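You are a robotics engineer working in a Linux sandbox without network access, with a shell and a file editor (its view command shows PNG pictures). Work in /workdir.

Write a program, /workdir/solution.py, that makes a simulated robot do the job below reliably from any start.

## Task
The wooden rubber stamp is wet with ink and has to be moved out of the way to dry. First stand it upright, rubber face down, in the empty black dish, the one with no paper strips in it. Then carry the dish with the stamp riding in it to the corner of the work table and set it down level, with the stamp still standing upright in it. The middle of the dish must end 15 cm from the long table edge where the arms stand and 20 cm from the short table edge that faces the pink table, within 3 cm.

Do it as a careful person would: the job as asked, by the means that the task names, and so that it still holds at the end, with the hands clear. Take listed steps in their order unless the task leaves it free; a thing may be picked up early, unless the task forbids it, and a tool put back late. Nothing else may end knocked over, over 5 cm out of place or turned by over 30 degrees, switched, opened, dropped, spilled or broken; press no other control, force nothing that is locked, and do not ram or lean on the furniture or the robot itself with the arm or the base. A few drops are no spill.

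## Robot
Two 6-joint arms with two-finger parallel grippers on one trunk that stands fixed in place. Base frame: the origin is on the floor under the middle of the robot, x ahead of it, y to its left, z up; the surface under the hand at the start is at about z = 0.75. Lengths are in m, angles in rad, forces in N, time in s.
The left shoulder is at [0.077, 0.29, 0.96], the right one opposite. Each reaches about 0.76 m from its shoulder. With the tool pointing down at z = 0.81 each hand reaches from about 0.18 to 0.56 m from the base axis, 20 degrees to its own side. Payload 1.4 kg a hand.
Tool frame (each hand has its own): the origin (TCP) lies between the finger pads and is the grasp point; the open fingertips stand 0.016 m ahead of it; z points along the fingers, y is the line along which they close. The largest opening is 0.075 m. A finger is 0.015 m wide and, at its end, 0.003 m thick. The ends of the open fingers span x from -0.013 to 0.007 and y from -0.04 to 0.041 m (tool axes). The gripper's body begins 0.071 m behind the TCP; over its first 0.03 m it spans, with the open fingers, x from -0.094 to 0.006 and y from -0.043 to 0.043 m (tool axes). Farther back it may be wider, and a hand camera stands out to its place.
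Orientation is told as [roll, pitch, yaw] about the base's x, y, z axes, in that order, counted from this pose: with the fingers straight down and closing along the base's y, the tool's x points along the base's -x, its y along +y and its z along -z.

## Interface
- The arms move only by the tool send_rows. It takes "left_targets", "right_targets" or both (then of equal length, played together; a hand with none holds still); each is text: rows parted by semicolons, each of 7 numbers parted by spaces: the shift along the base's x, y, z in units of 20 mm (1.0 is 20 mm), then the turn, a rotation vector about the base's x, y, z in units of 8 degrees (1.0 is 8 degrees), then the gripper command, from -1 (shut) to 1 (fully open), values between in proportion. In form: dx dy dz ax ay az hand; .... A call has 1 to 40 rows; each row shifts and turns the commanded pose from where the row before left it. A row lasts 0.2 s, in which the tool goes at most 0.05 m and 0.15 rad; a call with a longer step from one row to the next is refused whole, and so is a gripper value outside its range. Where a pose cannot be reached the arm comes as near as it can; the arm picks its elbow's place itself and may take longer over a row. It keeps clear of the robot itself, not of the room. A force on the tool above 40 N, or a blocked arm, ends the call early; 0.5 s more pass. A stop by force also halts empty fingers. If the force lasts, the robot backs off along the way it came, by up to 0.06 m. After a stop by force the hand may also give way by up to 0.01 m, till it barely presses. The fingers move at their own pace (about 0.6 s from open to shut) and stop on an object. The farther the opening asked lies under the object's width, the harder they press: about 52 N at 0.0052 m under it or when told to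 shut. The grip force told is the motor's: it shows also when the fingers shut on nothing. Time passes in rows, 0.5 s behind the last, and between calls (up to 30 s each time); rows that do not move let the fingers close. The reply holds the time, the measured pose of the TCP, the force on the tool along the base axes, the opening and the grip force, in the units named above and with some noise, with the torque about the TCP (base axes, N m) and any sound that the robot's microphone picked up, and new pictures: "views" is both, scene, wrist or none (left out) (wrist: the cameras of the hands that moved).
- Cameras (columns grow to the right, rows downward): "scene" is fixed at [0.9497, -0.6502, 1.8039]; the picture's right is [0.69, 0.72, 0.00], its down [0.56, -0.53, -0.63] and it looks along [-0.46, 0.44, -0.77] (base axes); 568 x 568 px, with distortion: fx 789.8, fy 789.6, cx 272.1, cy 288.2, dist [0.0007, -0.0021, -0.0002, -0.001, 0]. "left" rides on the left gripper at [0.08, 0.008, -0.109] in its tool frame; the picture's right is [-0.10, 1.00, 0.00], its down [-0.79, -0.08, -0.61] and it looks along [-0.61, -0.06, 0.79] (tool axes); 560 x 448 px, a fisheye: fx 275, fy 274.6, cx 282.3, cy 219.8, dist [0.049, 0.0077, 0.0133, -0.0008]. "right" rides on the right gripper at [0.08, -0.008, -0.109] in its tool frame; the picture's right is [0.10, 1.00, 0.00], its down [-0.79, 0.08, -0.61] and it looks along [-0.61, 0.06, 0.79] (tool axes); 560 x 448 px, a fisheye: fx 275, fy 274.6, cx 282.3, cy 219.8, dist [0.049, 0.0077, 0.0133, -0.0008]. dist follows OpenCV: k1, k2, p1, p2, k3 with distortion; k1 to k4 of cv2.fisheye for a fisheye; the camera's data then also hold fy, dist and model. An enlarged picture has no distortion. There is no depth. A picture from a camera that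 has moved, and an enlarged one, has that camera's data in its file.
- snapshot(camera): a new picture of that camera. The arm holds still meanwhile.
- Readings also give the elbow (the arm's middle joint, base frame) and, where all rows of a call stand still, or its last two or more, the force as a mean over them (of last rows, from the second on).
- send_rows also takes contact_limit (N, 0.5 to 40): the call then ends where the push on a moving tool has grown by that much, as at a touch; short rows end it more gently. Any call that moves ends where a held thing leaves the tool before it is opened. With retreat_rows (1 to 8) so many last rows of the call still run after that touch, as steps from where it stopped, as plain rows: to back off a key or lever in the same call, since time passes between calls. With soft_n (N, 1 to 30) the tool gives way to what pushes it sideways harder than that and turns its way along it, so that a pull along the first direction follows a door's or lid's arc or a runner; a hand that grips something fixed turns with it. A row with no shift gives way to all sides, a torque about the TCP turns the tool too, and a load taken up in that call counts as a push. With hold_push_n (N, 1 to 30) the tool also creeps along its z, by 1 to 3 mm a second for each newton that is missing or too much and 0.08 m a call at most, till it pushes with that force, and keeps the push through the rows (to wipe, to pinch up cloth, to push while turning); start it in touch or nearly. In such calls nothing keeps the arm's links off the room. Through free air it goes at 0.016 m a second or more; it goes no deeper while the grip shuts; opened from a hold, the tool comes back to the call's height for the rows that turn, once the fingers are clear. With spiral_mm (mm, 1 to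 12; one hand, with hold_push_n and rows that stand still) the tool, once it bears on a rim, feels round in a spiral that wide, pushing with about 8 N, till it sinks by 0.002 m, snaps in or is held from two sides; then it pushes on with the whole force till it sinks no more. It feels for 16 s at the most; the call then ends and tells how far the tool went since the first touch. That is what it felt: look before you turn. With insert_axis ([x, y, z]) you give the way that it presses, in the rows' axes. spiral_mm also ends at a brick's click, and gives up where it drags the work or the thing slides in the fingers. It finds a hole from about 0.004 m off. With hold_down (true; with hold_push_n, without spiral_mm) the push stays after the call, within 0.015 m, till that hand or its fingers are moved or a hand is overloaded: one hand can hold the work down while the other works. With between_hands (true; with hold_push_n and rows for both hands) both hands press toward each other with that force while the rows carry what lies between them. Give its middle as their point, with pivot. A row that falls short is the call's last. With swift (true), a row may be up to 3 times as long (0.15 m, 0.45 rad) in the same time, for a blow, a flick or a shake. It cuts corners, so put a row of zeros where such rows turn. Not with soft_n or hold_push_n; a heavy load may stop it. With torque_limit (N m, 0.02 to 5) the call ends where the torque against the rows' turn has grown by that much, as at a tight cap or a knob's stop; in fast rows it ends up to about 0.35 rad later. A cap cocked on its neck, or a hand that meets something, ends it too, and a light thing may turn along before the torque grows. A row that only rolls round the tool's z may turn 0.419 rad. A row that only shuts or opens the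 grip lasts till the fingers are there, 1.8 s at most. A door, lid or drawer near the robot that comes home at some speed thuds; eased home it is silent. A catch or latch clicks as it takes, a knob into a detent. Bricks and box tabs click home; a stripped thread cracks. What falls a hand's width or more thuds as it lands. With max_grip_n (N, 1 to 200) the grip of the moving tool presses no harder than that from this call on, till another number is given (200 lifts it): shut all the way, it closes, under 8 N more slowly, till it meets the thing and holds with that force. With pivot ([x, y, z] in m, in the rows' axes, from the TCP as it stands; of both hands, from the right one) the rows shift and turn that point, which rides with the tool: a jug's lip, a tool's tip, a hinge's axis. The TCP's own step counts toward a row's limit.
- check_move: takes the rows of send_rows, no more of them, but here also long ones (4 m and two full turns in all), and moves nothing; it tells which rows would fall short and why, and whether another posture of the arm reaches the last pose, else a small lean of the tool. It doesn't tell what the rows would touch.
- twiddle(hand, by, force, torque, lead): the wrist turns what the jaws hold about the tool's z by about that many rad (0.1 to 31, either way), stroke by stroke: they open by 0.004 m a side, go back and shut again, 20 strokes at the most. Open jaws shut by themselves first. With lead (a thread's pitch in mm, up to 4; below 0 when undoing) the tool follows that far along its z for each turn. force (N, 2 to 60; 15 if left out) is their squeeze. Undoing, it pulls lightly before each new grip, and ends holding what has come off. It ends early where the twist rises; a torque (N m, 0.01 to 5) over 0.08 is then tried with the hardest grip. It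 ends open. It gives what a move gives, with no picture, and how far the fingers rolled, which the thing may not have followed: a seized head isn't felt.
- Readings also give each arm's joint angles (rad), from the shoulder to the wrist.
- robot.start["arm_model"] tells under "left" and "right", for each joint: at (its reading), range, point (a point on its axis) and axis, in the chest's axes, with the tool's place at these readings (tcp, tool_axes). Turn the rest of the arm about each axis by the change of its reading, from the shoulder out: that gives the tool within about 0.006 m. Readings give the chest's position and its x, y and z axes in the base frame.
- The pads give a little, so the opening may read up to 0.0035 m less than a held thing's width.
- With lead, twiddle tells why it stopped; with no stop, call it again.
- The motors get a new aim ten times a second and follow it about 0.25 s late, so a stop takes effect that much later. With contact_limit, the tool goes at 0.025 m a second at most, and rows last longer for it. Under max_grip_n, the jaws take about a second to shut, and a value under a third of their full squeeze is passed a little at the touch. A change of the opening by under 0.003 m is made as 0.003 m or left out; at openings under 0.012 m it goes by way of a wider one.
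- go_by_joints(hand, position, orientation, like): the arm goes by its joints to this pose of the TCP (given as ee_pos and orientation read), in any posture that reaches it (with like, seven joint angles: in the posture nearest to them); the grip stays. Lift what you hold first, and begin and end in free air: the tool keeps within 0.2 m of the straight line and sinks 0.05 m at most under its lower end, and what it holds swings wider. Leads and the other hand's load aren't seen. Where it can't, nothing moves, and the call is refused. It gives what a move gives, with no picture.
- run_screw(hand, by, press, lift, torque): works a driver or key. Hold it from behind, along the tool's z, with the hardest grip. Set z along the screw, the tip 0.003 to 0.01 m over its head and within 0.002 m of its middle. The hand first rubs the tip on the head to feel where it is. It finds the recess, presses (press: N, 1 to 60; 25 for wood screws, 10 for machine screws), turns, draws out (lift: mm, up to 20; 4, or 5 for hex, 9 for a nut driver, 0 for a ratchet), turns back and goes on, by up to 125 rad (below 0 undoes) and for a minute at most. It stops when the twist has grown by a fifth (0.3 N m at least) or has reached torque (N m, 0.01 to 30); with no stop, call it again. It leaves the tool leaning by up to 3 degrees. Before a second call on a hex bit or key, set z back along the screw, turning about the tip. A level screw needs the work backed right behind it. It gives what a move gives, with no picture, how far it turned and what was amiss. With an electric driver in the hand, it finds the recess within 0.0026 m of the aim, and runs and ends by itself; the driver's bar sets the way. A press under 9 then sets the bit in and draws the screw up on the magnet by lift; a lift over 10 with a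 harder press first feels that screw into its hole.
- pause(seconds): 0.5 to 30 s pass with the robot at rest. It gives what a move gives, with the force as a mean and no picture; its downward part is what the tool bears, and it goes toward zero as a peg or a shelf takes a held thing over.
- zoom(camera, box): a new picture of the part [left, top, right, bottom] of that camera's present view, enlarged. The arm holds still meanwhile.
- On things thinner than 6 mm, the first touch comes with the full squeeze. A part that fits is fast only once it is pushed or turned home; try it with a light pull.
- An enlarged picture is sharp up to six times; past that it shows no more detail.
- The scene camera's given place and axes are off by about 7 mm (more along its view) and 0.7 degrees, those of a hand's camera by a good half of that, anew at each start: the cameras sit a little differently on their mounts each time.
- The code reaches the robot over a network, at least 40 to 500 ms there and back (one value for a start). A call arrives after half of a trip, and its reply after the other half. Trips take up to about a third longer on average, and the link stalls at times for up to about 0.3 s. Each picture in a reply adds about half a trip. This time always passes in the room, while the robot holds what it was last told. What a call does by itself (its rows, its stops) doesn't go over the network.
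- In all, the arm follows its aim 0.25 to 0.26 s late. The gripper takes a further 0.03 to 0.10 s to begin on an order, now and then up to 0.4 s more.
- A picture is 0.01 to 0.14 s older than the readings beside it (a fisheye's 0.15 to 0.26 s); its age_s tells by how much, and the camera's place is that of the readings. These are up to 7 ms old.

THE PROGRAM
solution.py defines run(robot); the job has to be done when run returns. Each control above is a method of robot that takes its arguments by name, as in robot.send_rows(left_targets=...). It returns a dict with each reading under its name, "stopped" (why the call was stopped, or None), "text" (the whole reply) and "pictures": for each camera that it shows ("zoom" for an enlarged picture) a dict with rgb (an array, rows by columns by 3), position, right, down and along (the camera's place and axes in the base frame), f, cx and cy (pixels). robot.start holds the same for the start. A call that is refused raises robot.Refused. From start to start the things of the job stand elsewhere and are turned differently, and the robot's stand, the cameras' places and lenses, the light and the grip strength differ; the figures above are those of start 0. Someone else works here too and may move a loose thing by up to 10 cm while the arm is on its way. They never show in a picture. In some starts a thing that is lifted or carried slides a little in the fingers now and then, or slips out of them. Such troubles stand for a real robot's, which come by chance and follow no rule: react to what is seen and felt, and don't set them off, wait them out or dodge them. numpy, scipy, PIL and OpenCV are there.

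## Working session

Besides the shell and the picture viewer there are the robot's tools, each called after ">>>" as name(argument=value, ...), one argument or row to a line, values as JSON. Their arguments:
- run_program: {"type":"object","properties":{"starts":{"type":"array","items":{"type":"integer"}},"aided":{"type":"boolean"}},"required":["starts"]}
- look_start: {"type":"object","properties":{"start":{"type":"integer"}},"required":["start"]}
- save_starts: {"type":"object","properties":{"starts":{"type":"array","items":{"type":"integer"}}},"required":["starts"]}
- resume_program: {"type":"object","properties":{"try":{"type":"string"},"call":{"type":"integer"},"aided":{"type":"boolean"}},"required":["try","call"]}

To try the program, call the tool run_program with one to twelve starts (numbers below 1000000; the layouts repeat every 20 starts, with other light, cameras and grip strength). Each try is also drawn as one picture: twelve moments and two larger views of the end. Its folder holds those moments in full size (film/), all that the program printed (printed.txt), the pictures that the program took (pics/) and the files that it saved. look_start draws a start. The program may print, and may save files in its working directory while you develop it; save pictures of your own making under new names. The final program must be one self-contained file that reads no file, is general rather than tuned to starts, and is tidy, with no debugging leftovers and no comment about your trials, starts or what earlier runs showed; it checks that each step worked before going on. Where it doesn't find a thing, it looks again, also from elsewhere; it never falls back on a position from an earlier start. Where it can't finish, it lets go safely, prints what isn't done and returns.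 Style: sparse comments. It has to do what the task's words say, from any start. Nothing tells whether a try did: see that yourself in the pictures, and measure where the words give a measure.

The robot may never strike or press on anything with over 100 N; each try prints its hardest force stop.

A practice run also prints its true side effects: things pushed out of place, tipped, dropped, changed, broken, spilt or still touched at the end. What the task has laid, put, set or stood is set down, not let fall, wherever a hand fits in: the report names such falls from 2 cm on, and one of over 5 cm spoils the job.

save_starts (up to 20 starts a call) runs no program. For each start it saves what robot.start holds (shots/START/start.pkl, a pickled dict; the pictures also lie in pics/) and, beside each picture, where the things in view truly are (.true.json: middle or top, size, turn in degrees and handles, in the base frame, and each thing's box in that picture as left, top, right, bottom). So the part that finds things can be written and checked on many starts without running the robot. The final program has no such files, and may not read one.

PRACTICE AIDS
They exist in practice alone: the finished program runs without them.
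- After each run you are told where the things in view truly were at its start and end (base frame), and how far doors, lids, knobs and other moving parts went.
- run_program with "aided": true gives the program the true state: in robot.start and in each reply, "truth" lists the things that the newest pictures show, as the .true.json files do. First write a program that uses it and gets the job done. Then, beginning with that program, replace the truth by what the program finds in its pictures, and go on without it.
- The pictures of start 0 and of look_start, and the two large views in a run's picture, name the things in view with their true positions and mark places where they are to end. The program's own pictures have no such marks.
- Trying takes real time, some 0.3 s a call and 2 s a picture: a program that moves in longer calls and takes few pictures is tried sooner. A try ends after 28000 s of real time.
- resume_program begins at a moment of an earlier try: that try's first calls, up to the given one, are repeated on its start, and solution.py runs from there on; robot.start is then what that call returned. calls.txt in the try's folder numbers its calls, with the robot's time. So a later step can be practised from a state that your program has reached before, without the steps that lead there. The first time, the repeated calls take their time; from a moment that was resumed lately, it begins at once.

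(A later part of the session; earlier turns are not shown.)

```bash
cd /workdir; cat dev/p4_job.py; cat dev/debug_tail.py
```

```text
# ---------------------------------------------------------------- choosing grips

def knob_pose(foot, yaw, pitch):
    return Pose(foot + turn(UP * yaw) @ KNOB_GRIP, hand(yaw, pitch))


def rim_pose(foot, yaw, pitch, side):
    """The pinch on the rim that has the dish to the hand's left (side 1) or right (side -1)."""
    return Pose(foot + turn(UP * yaw) @ (RIM_GRIP * [1, -side, 1]), hand(yaw, pitch))


def above(pose, height):
    """A waypoint over a grip, drawn back towards the robot the more the higher it is."""
    ahead = unit(np.cross(pose.R[:, 1], UP))
    return shifted(pose, UP * height - 0.6 * max(0.0, height - 0.045) * ahead)


def room_for_finger(pose, stamp):
    """The gap between the stamp and the fingers, open for the rim."""
    points = placed(Stamp.surface, compose(inverse(pose), stamp))
    z, back, front, thickness = np.array(FINGER[::-1]).T
    depth = points[:, 2]
    aside = np.abs(points[:, 1]) - RIM_OPENING / 2 - np.interp(depth, z, thickness)
    along = np.maximum(points[:, 0] - np.interp(depth, z, front), np.interp(depth, z, back) - points[:, 0])
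    return np.maximum.reduce([aside, along, depth - z[-1]]).min()


def pitch_cost(pitch):
    return 3 * (pitch - np.radians(22)) ** 2


def rim_grips(arm, foot, stamp=None):
    grips = []
    for yaw in arm.azimuth(foot) + np.radians(np.arange(-90, 91, 15)):
        for pitch in np.radians([15, 25, 35]):
            for side in (1, -1):
                pose = rim_pose(foot, yaw, pitch, side)
                room = room_for_finger(pose, stamp) if stamp else 0.008
                if room > 0.001:
                    cost = arm.strain(shifted(pose, 0.04 * UP)) + pitch_cost(pitch) + 300 * max(0.0, 0.007 - room)
                    grips.append(Grip(cost, arm, yaw, pitch, side))
    return sorted((grip for grip in grips if grip.cost < np.inf), key=lambda grip: grip.cost)


def best_yaw(arms, foot, grip):
    """The cost and the yaw with which all these arms best hold the dish at a place."""
    return min((sum(arm.strain(shifted(rim_pose(foot, yaw, grip.pitch, grip.side), 0.04 * UP)) for arm in arms), yaw)
               for yaw in np.radians(np.arange(-75, 76, 15)))


def stamp_spot(dish, grip):
    """Where in the dish the stamp leaves most room for the pinch on the rim."""
    return dish.p + UP * DISH_FLOOR + grip.side * STAMP_ASIDE * towards(grip.yaw + np.pi / 2)


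def stamp_turns(stamp_yaw, grip):
    """Turns that bring the stamp's long side about in line with that pinch, with their costs."""
    least = wrap(grip.yaw - stamp_yaw, np.pi)
    return [(2 * slack ** 2, least + half + slack) for half in (-np.pi, 0, np.pi)
            for slack in np.radians([-24, -12, 0, 12, 24]) if abs(least + half + slack) < 2.2]


def knob_grip(arms, stamp, spot, rim_grip):
    best = None
    for arm in arms:
        for pitch in np.radians([15, 25, 35, 45]):
            yaws = arm.azimuth(stamp.p) + np.radians(np.arange(-84, 85, 12))
            pick = [arm.strain(shifted(knob_pose(stamp.p, yaw, pitch), STAMP_LIFT * UP)) for yaw in yaws]
            ends = arm.azimuth(spot) + np.radians(np.arange(-96, 97, 12))
            drop = [min(99, arm.strain(shifted(knob_pose(spot, yaw, pitch), STAMP_LIFT * UP))) for yaw in ends]
            for yaw, strain in zip(yaws, pick):
                for slack, by in stamp_turns(heading(stamp.R[:, 0]), rim_grip):
                    cost = strain + np.interp(yaw + by, ends, drop, 99, 99) + slack + pitch_cost(pitch)
                    if cost < (best.cost if best else 10):
                        best = Grip(cost, arm, yaw, pitch, 0)
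    return best


def stands_in(stamp, dish):
    local = compose(inverse(dish), stamp)
    return lean(local.R) < np.radians(12) and np.hypot(*local.p[:2]) < 0.022 and abs(local.p[2] - DISH_FLOOR) < 0.012


# ---------------------------------------------------------------- the job

class Job:
    def __init__(self, robot):
        self.robot = robot
        self.arms = self.left, self.right = Arm(robot, 'left'), Arm(robot, 'right')
        self.stamp_done = self.dish_done = False

    # ---- looking

    def scene_view(self, around=None, view=None):
        if around is None:
            picture = self.robot.snapshot(camera='scene')['pictures']['scene']
        else:
            half = int(np.clip(0.11 * view.scale(around), 48, 140))
            u, v = (int(x) for x in np.clip(view.project(around), half, view.size - 1 - half))
            picture = self.robot.zoom(camera='scene', box=[u - half, v - half, u + half, v + half])['pictures']['zoom']
        view = View(picture)
        view.covers = [(view.hull(link), -0.015) for arm in self.arms for link in arm.links()]
        return view

    @staticmethod
    def on_table(view, thing, shape, z=TABLE_Z):
        """A thing seen from afar, slid along its line of sight to the height that it must have."""
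        rise = shape.middle * thing.R[:, 2]
        return Pose(view.at_height(view.project(thing.p + rise), z + rise[2]) - rise, thing.R)

    def survey_from_afar(self):
        view = self.scene_view()
        dish, goal, stamp = find_dish(view, Dish()), find_goal(view), find_stamp(view)
        if dish:
            dish = self.on_table(view, Pose(dish.p, np.eye(3)), Dish)
            close = self.scene_view(dish.p + UP * DISH_HEIGHT, view)
            inner = find_stamp(close)
            if inner and (not stamp or inner.quality > stamp.quality - 0.15):
                stamp = inner
            better = locate(close, Dish(Stamp().hiders(close, inner)), [dish], 0.009, (0.98, 1.0, 1.02))
            if better.quality > SURE:
                dish = self.on_table(close, Pose(better.p, np.eye(3)), Dish)
        if stamp:
            stamp = self.on_table(view, stamp, Stamp)
            if dish and apart(stamp.p, dish.p) < RIM_RADIUS:
                stamp = self.on_table(view, stamp, Stamp, TABLE_Z + DISH_FLOOR)
        return dish, stamp, goal

    def survey_by_hand(self, arm, at, pitch):
        arm.rise(TABLE_Z + 0.12)
        arm.move(Pose(np.r_[at[:2], TABLE_Z + 0.21], hand(0, pitch)), 0.15)
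        arm.set_opening(WIDE_OPEN)
        view = arm.look()
        stamp = find_stamp(view)
        dish = find_dish(view, Dish(Stamp().hiders(view, stamp)))
        if dish:
            change = arm.level_by(view, dish)
            drop = Pose(UP * (TABLE_Z - compose(change, dish).p[2]), np.eye(3))
            view.move(drop)
            dish, stamp = (thing and compose(drop, compose(change, thing)) for thing in (dish, stamp))
        return dish, stamp, find_goal(view)

    def survey(self):
        """The dish, the stamp and the goal, from the scene camera and then from the hands for what is missing."""
        for arm in self.arms:
            arm.park()
        dish, stamp, goal = self.survey_from_afar()
        for arm, x, y, pitch in ((self.right, 0.36, -0.15, 0.1), (self.left, 0.36, 0.2, 0.3), (self.right, 0.34, 0.0, 0.3),
                                 (self.right, 0.42, -0.3, 0.2), (self.left, 0.38, 0.42, 0.3)):
            if dish and stamp and goal is not None:
                break
            seen = self.survey_by_hand(arm, [x, y], pitch)
            arm.park()
            if seen[0] and seen[1]:
                dish, stamp = seen[:2]
            dish, stamp, goal = dish or seen[0], stamp or seen[1], seen[2] if goal is None else goal
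        if not (dish and stamp) or goal is None:
            raise Trouble('not in sight: ' + ('the dish' if not dish else 'the stamp' if not stamp else "the table's corner"))
        return dish, stamp, goal

    @staticmethod
    def see_stamp(view, guess, reach=0.008):
        wide = reach > 0.015
        guesses = [Pose(guess.p, guess.R @ turn(UP * a)) for a in ((-0.2, 0, 0.2) if wide else (0,))]
        stamp = locate(view, Stamp(), guesses, reach, (0.88, 0.94, 1.0, 1.06, 1.12) if wide else (0.96, 1.0, 1.04))
        return stamp if stamp.quality > SURE else None

    @staticmethod
    def see_dish(view, guess, stamp, reach=0.008):
        depths = np.linspace(0.85, 1.15, 11) if reach > 0.015 else np.linspace(0.94, 1.06, 5)
        dish = locate(view, Dish(Stamp().hiders(view, stamp)), [guess], reach, depths)
        return dish if dish.quality > SURE else None

    def see_standing_stamp(self, arm, guess, reach):
        view = arm.look()
        stamp = self.see_stamp(view, guess, reach)
        if not stamp:
            raise Trouble('the stamp is not where it was')
        return compose(arm.level_by(view, stamp), stamp)

    def see_standing_dish(self, arm, dish, stamp, reach):
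        view = arm.look()
        seen = stamp and self.see_stamp(view, stamp, reach)
        dish = self.see_dish(view, dish, seen or stamp, reach)
        if not dish:
            raise Trouble('the dish is not where it was')
        change = arm.level_by(view, dish)
        return compose(change, dish), seen and compose(change, seen)

    # ---- the stamp

    def take_stamp(self, stamp, grip):
        arm = grip.arm
        arm.move(above(knob_pose(stamp.p, grip.yaw, grip.pitch), 0.085), 0.15)
        arm.set_opening(WIDE_OPEN)
        stamp = self.see_standing_stamp(arm, stamp, 0.04)
        for height in (0.04, 0.0, 0.0, 0.0, 0.0):
            arm.move(above(knob_pose(stamp.p, grip.yaw, grip.pitch), height), within=0.004 if height else 0.002)
            stamp = self.see_standing_stamp(arm, stamp, 0.014)
            if np.linalg.norm(knob_pose(stamp.p, grip.yaw, grip.pitch).p - arm.pose.p) < 0.003:
                break
        if np.linalg.norm(knob_pose(stamp.p, grip.yaw, grip.pitch).p - arm.pose.p) > 0.007:
            raise Trouble('the hand does not get round the knob')
        held = compose(inverse(arm.pose), stamp)
        arm.set_opening(0.0, max_grip_n=30)
        return self.check_stamp(arm, arm.look(), held)

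    def check_stamp(self, arm, view, held):
        """The stamp's pose in the fingers."""
        if not 0.02 < arm.width < 0.034:
            raise Trouble('the knob is not between the fingers')
        guess = compose(arm.pose, held)
        stamp = self.see_stamp(view, guess) or self.see_stamp(view, guess, 0.025)
        if not stamp:
            raise Trouble('the stamp has moved in the fingers')
        return compose(inverse(arm.pose), stamp)

    def hold_over(self, arm, held, dish, rim_grip):
        """The stamp's pose in the dish that this arm reaches best."""
        yaw = heading(compose(arm.pose, held).R[:, 0])
        options = [(slack, Pose(stamp_spot(dish, rim_grip), turn(UP * (yaw + by)))) for slack, by in stamp_turns(yaw, rim_grip)]
        costs = [slack + arm.strain(shifted(compose(pose, inverse(held)), (STAMP_LIFT - 0.015) * UP)) for slack, pose in options]
        if min(costs) == np.inf:
            raise Trouble('the dish is out of reach')
        return options[np.argmin(costs)][1].R

    def bring_stamp(self, arm, held, dish, rim_grip):
        """Carry the stamp over the dish and down into it, steering by the hand's camera."""
        upright = self.hold_over(arm, held, dish, rim_grip)
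        heights, seen = [STAMP_LIFT - DISH_FLOOR, 0.026, 0.010], None
        for _ in range(24):
            stamp = compose(arm.pose, held)
            aim = stamp_spot(dish, rim_grip) + UP * heights[0]
            miss = aim - stamp.p
            if seen and np.hypot(*miss[:2]) < 0.0025 and abs(miss[2]) < 0.005:
                heights.pop(0)
                if not heights:
                    return stamp.p[2] - dish.p[2] - DISH_FLOOR, held, dish
                continue
            part = min(1.0, 0.07 / np.hypot(*miss[:2]))
            step = Pose(stamp.p + miss * [part, part, 1], turn(part * turn_between(stamp.R, upright)) @ stamp.R)
            arm.move(compose(step, inverse(held)), within=None if part < 1 else 0.003)

            view = arm.look()
            held = self.check_stamp(arm, view, held)
            stamp = compose(arm.pose, held)
            if apart(stamp.p, dish.p) > 0.15:
                continue
            seen = self.see_dish(view, dish, stamp, 0.012 if seen else 0.04)
            if seen:
                dish = compose(arm.level_by(view, seen), seen)
            elif apart(stamp.p, dish.p) < 0.08:
                raise Trouble('the dish is not where it was')
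        raise Trouble('the stamp does not come to rest over the dish')

    def stand_stamp(self, dish, stamp, grip, rim_grip):
        arm = grip.arm
        held = self.take_stamp(stamp, grip)
        start = arm.pose
        lifted = shifted(start, UP * (STAMP_LIFT - (stamp.p[2] - TABLE_Z)))
        try:
            arm.move(lifted, within=0.004)
            held = self.check_stamp(arm, arm.look(), held)
            gap, held, dish = self.bring_stamp(arm, held, dish, rim_grip)
        except Trouble:
            if arm.width > 0.02:
                arm.rise(lifted.p[2])
                arm.move(lifted, within=0.004)
                arm.move(shifted(start, 0.012 * UP), within=0.003)
                arm.lower(0.012)
            raise
        arm.lower(gap)
        stamp = compose(arm.pose, held)
        arm.set_opening(WIDE_OPEN)
        arm.move(above(arm.pose, 0.06))
        dish, stamp = self.see_standing_dish(arm, dish, stamp, 0.014)
        if not (stamp and stands_in(stamp, dish)):
            raise Trouble('the stamp does not stand in the dish')

    # ---- the dish

    def take_dish(self, dish, stamp, grip):
        arm = grip.arm

        def pinch(height):
            outward = -grip.side * towards(grip.yaw + np.pi / 2)
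            return above(shifted(rim_pose(dish.p, grip.yaw, grip.pitch, grip.side), 0.0015 * outward), height)

        arm.move(pinch(0.11), 0.15)
        arm.set_opening(WIDE_OPEN)
        guess, loaded = dish, stamp is not None
        dish, stamp = self.see_standing_dish(arm, dish, stamp, 0.035)
        offset = (dish.p - guess.p) * [1, 1, 0]
        if loaded and not (stamp and stands_in(stamp, dish)):
            raise Trouble('the stamp does not stand in the dish')
        if loaded and room_for_finger(pinch(0), stamp) < -0.001:
            raise Trouble('the stamp is in the way of the fingers')
        arm.set_opening(RIM_OPENING)
        for height in (0.06, 0.03, 0.0, 0.0, 0.0):
            for _ in range(3):
                arm.move(pinch(height), within=0.002)
                dish, seen = self.see_standing_dish(arm, dish, stamp, 0.012)
                stamp = seen or stamp
                if apart(pinch(height).p, arm.pose.p) < 0.003:
                    break
            if np.linalg.norm(pinch(0).p - arm.pose.p) < 0.003:
                break
        if np.linalg.norm(pinch(0).p - arm.pose.p) > 0.006:
            raise Trouble('the fingers do not get over the rim')
        held, rider = compose(inverse(arm.pose), dish), stamp and compose(inverse(dish), stamp)
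        arm.set_opening(0.0, max_grip_n=45)
        return self.check_dish(arm, held, rider), rider, offset

    def check_dish(self, arm, held, rider):
        """The dish's pose in the fingers."""
        if not 0.0025 < arm.width < 0.015:
            raise Trouble('the rim is not between the fingers')
        view, guess = arm.look(), compose(arm.pose, held)
        stamp = rider and compose(guess, rider)
        dish = self.see_dish(view, guess, stamp) or self.see_dish(view, guess, stamp, 0.02)
        if not dish:
            raise Trouble('the dish has moved in the fingers')
        tilt = righting(guess.R.T @ dish.R).T
        return compose(inverse(arm.pose), Pose(dish.p, guess.R @ tilt))

    def carry_dish(self, dish, stamp, grip, place, yaw):
        arm = grip.arm
        held, rider, offset = self.take_dish(dish, stamp, grip)
        start = compose(arm.pose, held)
        floor = start.p[2]
        end = Pose(np.r_[(place + offset)[:2], floor + DISH_LIFT], turn(UP * (yaw - grip.yaw)) @ righting(start.R) @ start.R)
        try:
            arm.move(shifted(arm.pose, UP * DISH_LIFT), 0.03, within=0.005)
            for _ in range(14):
                held = self.check_dish(arm, held, rider)
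                now = compose(arm.pose, held)
                if apart(now.p, end.p) < 0.005 and lean(now.R) < 0.05:
                    break
                if placed(FINGERTIP, compose(inverse(now), arm.pose))[2] > DISH_HEIGHT - 0.007:
                    raise Trouble('the dish is sliding out of the fingers')
                part = min(1.0, 0.08 / (apart(now.p, end.p) + 1e-6))
                level = righting(now.R) @ now.R
                step = Pose(now.p + (end.p - now.p) * [part, part, 1], turn(part * turn_between(level, end.R)) @ level)
                arm.move(compose(step, inverse(held)))
        finally:
            if arm.width > 0.0025:
                now = compose(arm.pose, held)
                low = Pose(np.r_[now.p[:2], floor + 0.012], righting(now.R) @ now.R)
                arm.move(compose(low, inverse(held)), 0.03, within=0.004)
                arm.lower(compose(arm.pose, held).p[2] - floor)
        arm.set_opening(RIM_OPENING - 0.002)
        arm.move(above(arm.pose, 0.04), 0.03)
        arm.move(above(arm.pose, 0.06))

    def plan_carry(self, dish, stamp, goal):
        """A grip, and the place and yaw to carry the dish to: the goal, or else where the other arm can take over."""
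        halfway = np.array([goal[0] - 0.04, 0.0, TABLE_Z])
        plans = []
        for arm in self.arms:
            for grip in rim_grips(arm, dish.p, stamp)[:6]:
                cost, yaw = best_yaw([arm], goal, grip)
                plans.append((grip.cost + cost, grip, goal, yaw))
                if cost == np.inf and apart(dish.p, halfway) > 0.04:
                    cost, yaw = best_yaw(self.arms, halfway, grip)
                    plans.append((grip.cost + cost + 2, grip, halfway, yaw))
        return min((plan for plan in plans if plan[0] < np.inf), key=lambda plan: plan[0], default=None)

    # ---- the whole

    def let_go(self):
        for arm in self.arms:
            if arm.opening == 0:
                arm.set_opening(0.06 if arm.width > 0.015 else RIM_OPENING - 0.002)
            arm.rise(TABLE_Z + 0.13)

    def inspect(self, goal):
        """The dish, the stamp and the goal as the right hand sees them from over the table's corner."""
        seen = self.survey_by_hand(self.right, goal - [0.09, 0, 0], 0.09)
        self.right.park()
        return seen

    def advance(self):
        """Do the next step that the scene calls for. True when none is left."""
        dish, stamp, goal = self.survey()
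        if apart(dish.p, goal) < 0.06:
            seen = self.inspect(goal)
            if seen[0] and seen[1]:
                dish, stamp, goal = seen[0], seen[1], goal + seen[0].p - dish.p if seen[2] is None else seen[2]
        self.stamp_done = stands_in(stamp, dish)
        self.dish_done = self.stamp_done and apart(dish.p, goal) < 0.025
        if self.stamp_done and apart(dish.p, goal) < 0.016:
            return True

        carry = self.stamp_done and self.plan_carry(dish, stamp, goal)
        if carry:
            self.carry_dish(dish, stamp, *carry[1:])
            return False
        carry = self.plan_carry(dish, None, goal)
        if not carry:
            raise Trouble('the dish is out of reach')
        grip = knob_grip(self.arms, stamp, stamp_spot(dish, carry[1]), carry[1])
        if not grip:
            raise Trouble('no arm reaches both the stamp and the dish')
        self.stand_stamp(dish, stamp, grip, carry[1])
        return False


def run(robot):
    job = Job(robot)
    for _ in range(14):
        try:
            if job.advance():
                print('Done: the stamp stands in the dish, and the dish at the corner.')
                return
        except Trouble as trouble:
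            print(f'Looking again, as {trouble}.')
            try:
                job.let_go()
            except Trouble as second:
                print(f'While letting go, {second}.')
    if not job.stamp_done:
        print('Not done: the stamp does not stand in the dish.')
    if not job.dish_done:
        print('Not done: the dish with the stamp is not at the corner.')


# ======== development logging ========
import pickle as _pk, traceback as _tb, time as _time
_run = run
_LOG = []; _ST = dict(t=0.0, truth={})
np.set_printoptions(precision=1, suppress=True, linewidth=200)
def _truth(r):
    for t in r.get('truth') or []:
        if t['name'] in ('rubber stamp', 'empty dish'): _ST['truth'][t['name'].split()[1]] = t
def _tr():
    return ' '.join(f"{k}={t['centre']}y{t['yaw']:.0f}t{t['tilt']}" for k, t in _ST['truth'].items())
class _Rec:
    def __init__(s, r): s._r = r; s.start = r.start; s.Refused = r.Refused; _truth(r.start)
    def __getattr__(s, n):
        f = getattr(s._r, n)
        def g(**k):
            r = f(**k); _truth(r); _ST['t'] = r.get('time_s', _ST['t']); _ST['n'] = _ST.get('n', 0) + 1
            if n == 'send_rows':
                h = 'left' if 'left_targets' in k else 'right'
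                d = np.array([[float(x) for x in row.split()] for row in k[h + '_targets'].split(';')])
                print(f"      #{_ST['n']} {r['time_s']} {h[0]} d{d[:, :3].sum(0) * 20} a{d[:, 3:6].sum(0) * 8} -> {np.array(r[h + '_ee_pos']) * 1000} F{r[h + '_contact_force']} w{r[h + '_gripper_width']} {r['stopped'] or ''} {[l for l in r['text'].splitlines() if 'sound' in l or 'heard' in l] or ''}")
            else:
                _ST['pic'] = _ST['n']
            return r
        return g
def _fmt(x):
    if isinstance(x, (Pose, Sight)):
        return f"[{x.p * 1000} y{np.degrees(heading(x.R[:, 0])):.0f} t{np.degrees(np.cross(UP, x.R[:, 2])[:2])}" + (f" q{x.quality:.2f}]" if isinstance(x, Sight) else ']')
    if isinstance(x, Grip): return f"Grip({x.cost:.2f} {x.arm.name} y{np.degrees(x.yaw):.0f} p{np.degrees(x.pitch):.0f} s{x.side})"
    if isinstance(x, tuple): return '(' + ', '.join(map(_fmt, x)) + ')'
    if isinstance(x, np.ndarray): return str(x * 1000) if x.ndim == 1 else 'R'
    if isinstance(x, float): return f'{x:.4f}'
    return str(x)
def _wrap(owner, name, static=False, enter=False):
    f = owner[name] if isinstance(owner, dict) else getattr(owner, name)
    def g(*a, **k):
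        if enter: print(f"> {name} #{_ST.get('n', 0)}", ' '.join(_fmt(x) for x in a if isinstance(x, (tuple, np.ndarray, float))))
        r = f(*a, **k)
        print(f"{'<' if enter else '   '} {name} #{_ST.get('n', 0)}: {_fmt(r)} {_tr() if name.startswith(('see_s', 'see_d', 'survey')) else ''}")
        if name in ('see_stamp', 'see_dish'):
            v = a[0]; _LOG.append(dict(n=_ST['pic'], kind=name, c=v.c, R=v.R, guess=tuple(a[1]), out=r and tuple(r), covers=v.covers, truth=dict(_ST['truth'])))
        return r
    if isinstance(owner, dict): owner[name] = g
    else: setattr(owner, name, staticmethod(g) if static else g)
for _n in ('see_stamp', 'see_dish'): _wrap(Job, _n, True)
for _n in ('survey_from_afar', 'survey_by_hand', 'plan_carry', 'check_dish', 'check_stamp'): _wrap(Job, _n)
for _n in ('take_stamp', 'bring_stamp', 'take_dish', 'carry_dish', 'stand_stamp', 'right_stamp'):
    if hasattr(Job, _n): _wrap(Job, _n, enter=True)
_wrap(Arm, 'lower', enter=True)
_lv = Arm.level_by
def _level(s, v, t):
    r = _lv(s, v, t); print(f"    skew {np.degrees(s.skew)} mount {s.mount * 1000} q{s.mount_quality:.2f} -> {_fmt(compose(r, t))}"); return r
Arm.level_by = _level
def run(robot):
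    t0 = _time.process_time()
    try: _run(_Rec(robot))
    finally:
        _pk.dump(_LOG, open('log.pkl', 'wb')); print('cpu', round(_time.process_time() - t0), 'time', _ST['t'])
```

>>> run_program(
  starts=[0],
  aided=true,
)

```text
start 0: the program ran to its end; ended at 133 s after 91 calls; force stops 0; side effects: none; picture: runs/008_start0/film.png
truly, at the start (base frame, m): rubber stamp middle [0.394, 0.181, 0.789], turned -153.0 degrees; empty dish middle [0.481, -0.045, 0.765], turned -94.0 degrees; work table corner by the pink table top [0.43, -0.25, 0.75], turned -90.0 degrees
truly, at the end (base frame, m): rubber stamp middle [0.447, -0.237, 0.794], turned -180.0 degrees; empty dish middle [0.451, -0.246, 0.765], turned -124.0 degrees; work table corner by the pink table top [0.43, -0.25, 0.75], turned -90.0 degrees
  see_dish #72: [[ 448.3 -245.4  774.9] y-29 t[0.6 0.1] q0.80] stamp=[0.448, -0.235, 0.823]y-179t0 dish=[0.452, -0.244, 0.794]y-124t0
    check_dish #72: [[ 9.2 45.9 27.9] y-149 t[ -2.3 -20.7]] 
      #73 105.2 r d[ -0.    0.3 -16.5] a[-0.6 -0.1  0. ] -> [ 448.9 -293.3  793.1] F[-0.1, -0.1, -0.1] w0.0049  
      #74 106.6 r d[-2.2  0.9 -7.8] a[-0.1  0.7  0.2] -> [ 444.2 -293.2  784.4] F[-1.0, 0.1, -0.5] w0.0049  
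> lower #74 0.0112
      #75 107.8 r d[ 0.  0. -3.] a[0. 0. 0.] -> [ 444.5 -293.2  782.2] F[-0.7, -0.5, 0.2] w0.0049  
      #76 108.9 r d[ 0.  0. -3.] a[0. 0. 0.] -> [ 445.5 -292.7  780. ] F[0.1, 0.5, -0.2] w0.0049  
      #77 110.1 r d[ 0.  0. -3.] a[0. 0. 0.] -> [ 445.5 -293.3  776.7] F[-0.1, -0.5, 0.4] w0.0049  
      #78 111.2 r d[ 0.  0. -3.] a[0. 0. 0.] -> [ 445.3 -293.6  774. ] F[-0.1, -0.1, 0.3] w0.0049  
      #79 112.4 r d[ 0.  0. -3.] a[0. 0. 0.] -> [ 445.3 -292.7  772.7] F[-0.4, -0.3, 1.0] w0.0049  
      #80 113.5 r d[ 0.  0. -3.] a[0. 0. 0.] -> [ 445.4 -292.6  772.5] F[-1.5, -0.9, 3.8] w0.0049  
< lower #80: None 
      #81 115.3 r d[0. 0. 0.] a[0. 0. 0.] -> [ 450.2 -292.8  772.9] F[-1.0, -0.9, 1.1] w0.0178  
      #82 117.6 r d[ 0.  0. 40.] a[0. 0. 0.] -> [ 447.2 -293.3  801.3] F[0.4, -0.8, -2.7] w0.0178  
      #83 120.0 r d[-9.  0. 60.] a[0. 0. 0.] -> [ 438.4 -292.9  861.9] F[-0.7, -0.5, -2.3] w0.0178  
< carry_dish #83: None 
      #84 121.1 r d[0.  0.  8.1] a[0. 0. 0.] -> [ 438.5 -292.6  869.5] F[-0.4, -1.1, -2.5] w0.0178  
      #85 123.7 r d[-156.9 -143.3  100.5] a[  0.1  13.6 -15.5] -> [ 284.6 -435.4  973.1] F[-0.1, 1.4, -2.0] w0.0178  
    survey_from_afar #87: ([[ 446.1 -259.8  750. ] y0 t[0. 0.]], [[ 441.9 -250.4  755. ] y2 t[0.2 0.6]], [ 442.5 -260.6  750. ]) stamp=[0.447, -0.237, 0.794]y-180t0 dish=[0.451, -0.246, 0.765]y-124t0
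      #88 127.5 r d[ 67.9 174.8 -13.1] a[-1.   3.1 16.1] -> [ 350.3 -260.7  962.1] F[-3.7, -1.3, -1.6] w0.0178  
      #89 129.7 r d[0. 0. 0.] a[0. 0. 0.] -> [ 350.4 -260.5  962.2] F[-1.8, -0.6, -0.9] w0.0749  
    skew [ 1.5 -2.3  0. ] mount [ 2.5 -1.1 -0.2] q0.95 -> [[ 446.5 -243.1  746.9] y0 t[0. 0.]]
    survey_by_hand #90: ([[ 446.5 -243.1  750. ] y0 t[0. 0.]], [[ 444.2 -233.9  756.5] y3 t[ 0.5 -0.3]], [ 443.7 -247.   750. ]) stamp=[0.447, -0.237, 0.794]y-180t0 dish=[0.451, -0.246, 0.765]y-124t0
      #91 133.0 r d[ -68.8 -175.4    7.8] a[  1.   -2.  -15.6] -> [ 282.5 -434.4  970.5] F[-1.0, 1.6, -2.3] w0.0749  
Done: the stamp stands in the dish, and the dish at the corner.
cpu 9 time 133.0
```

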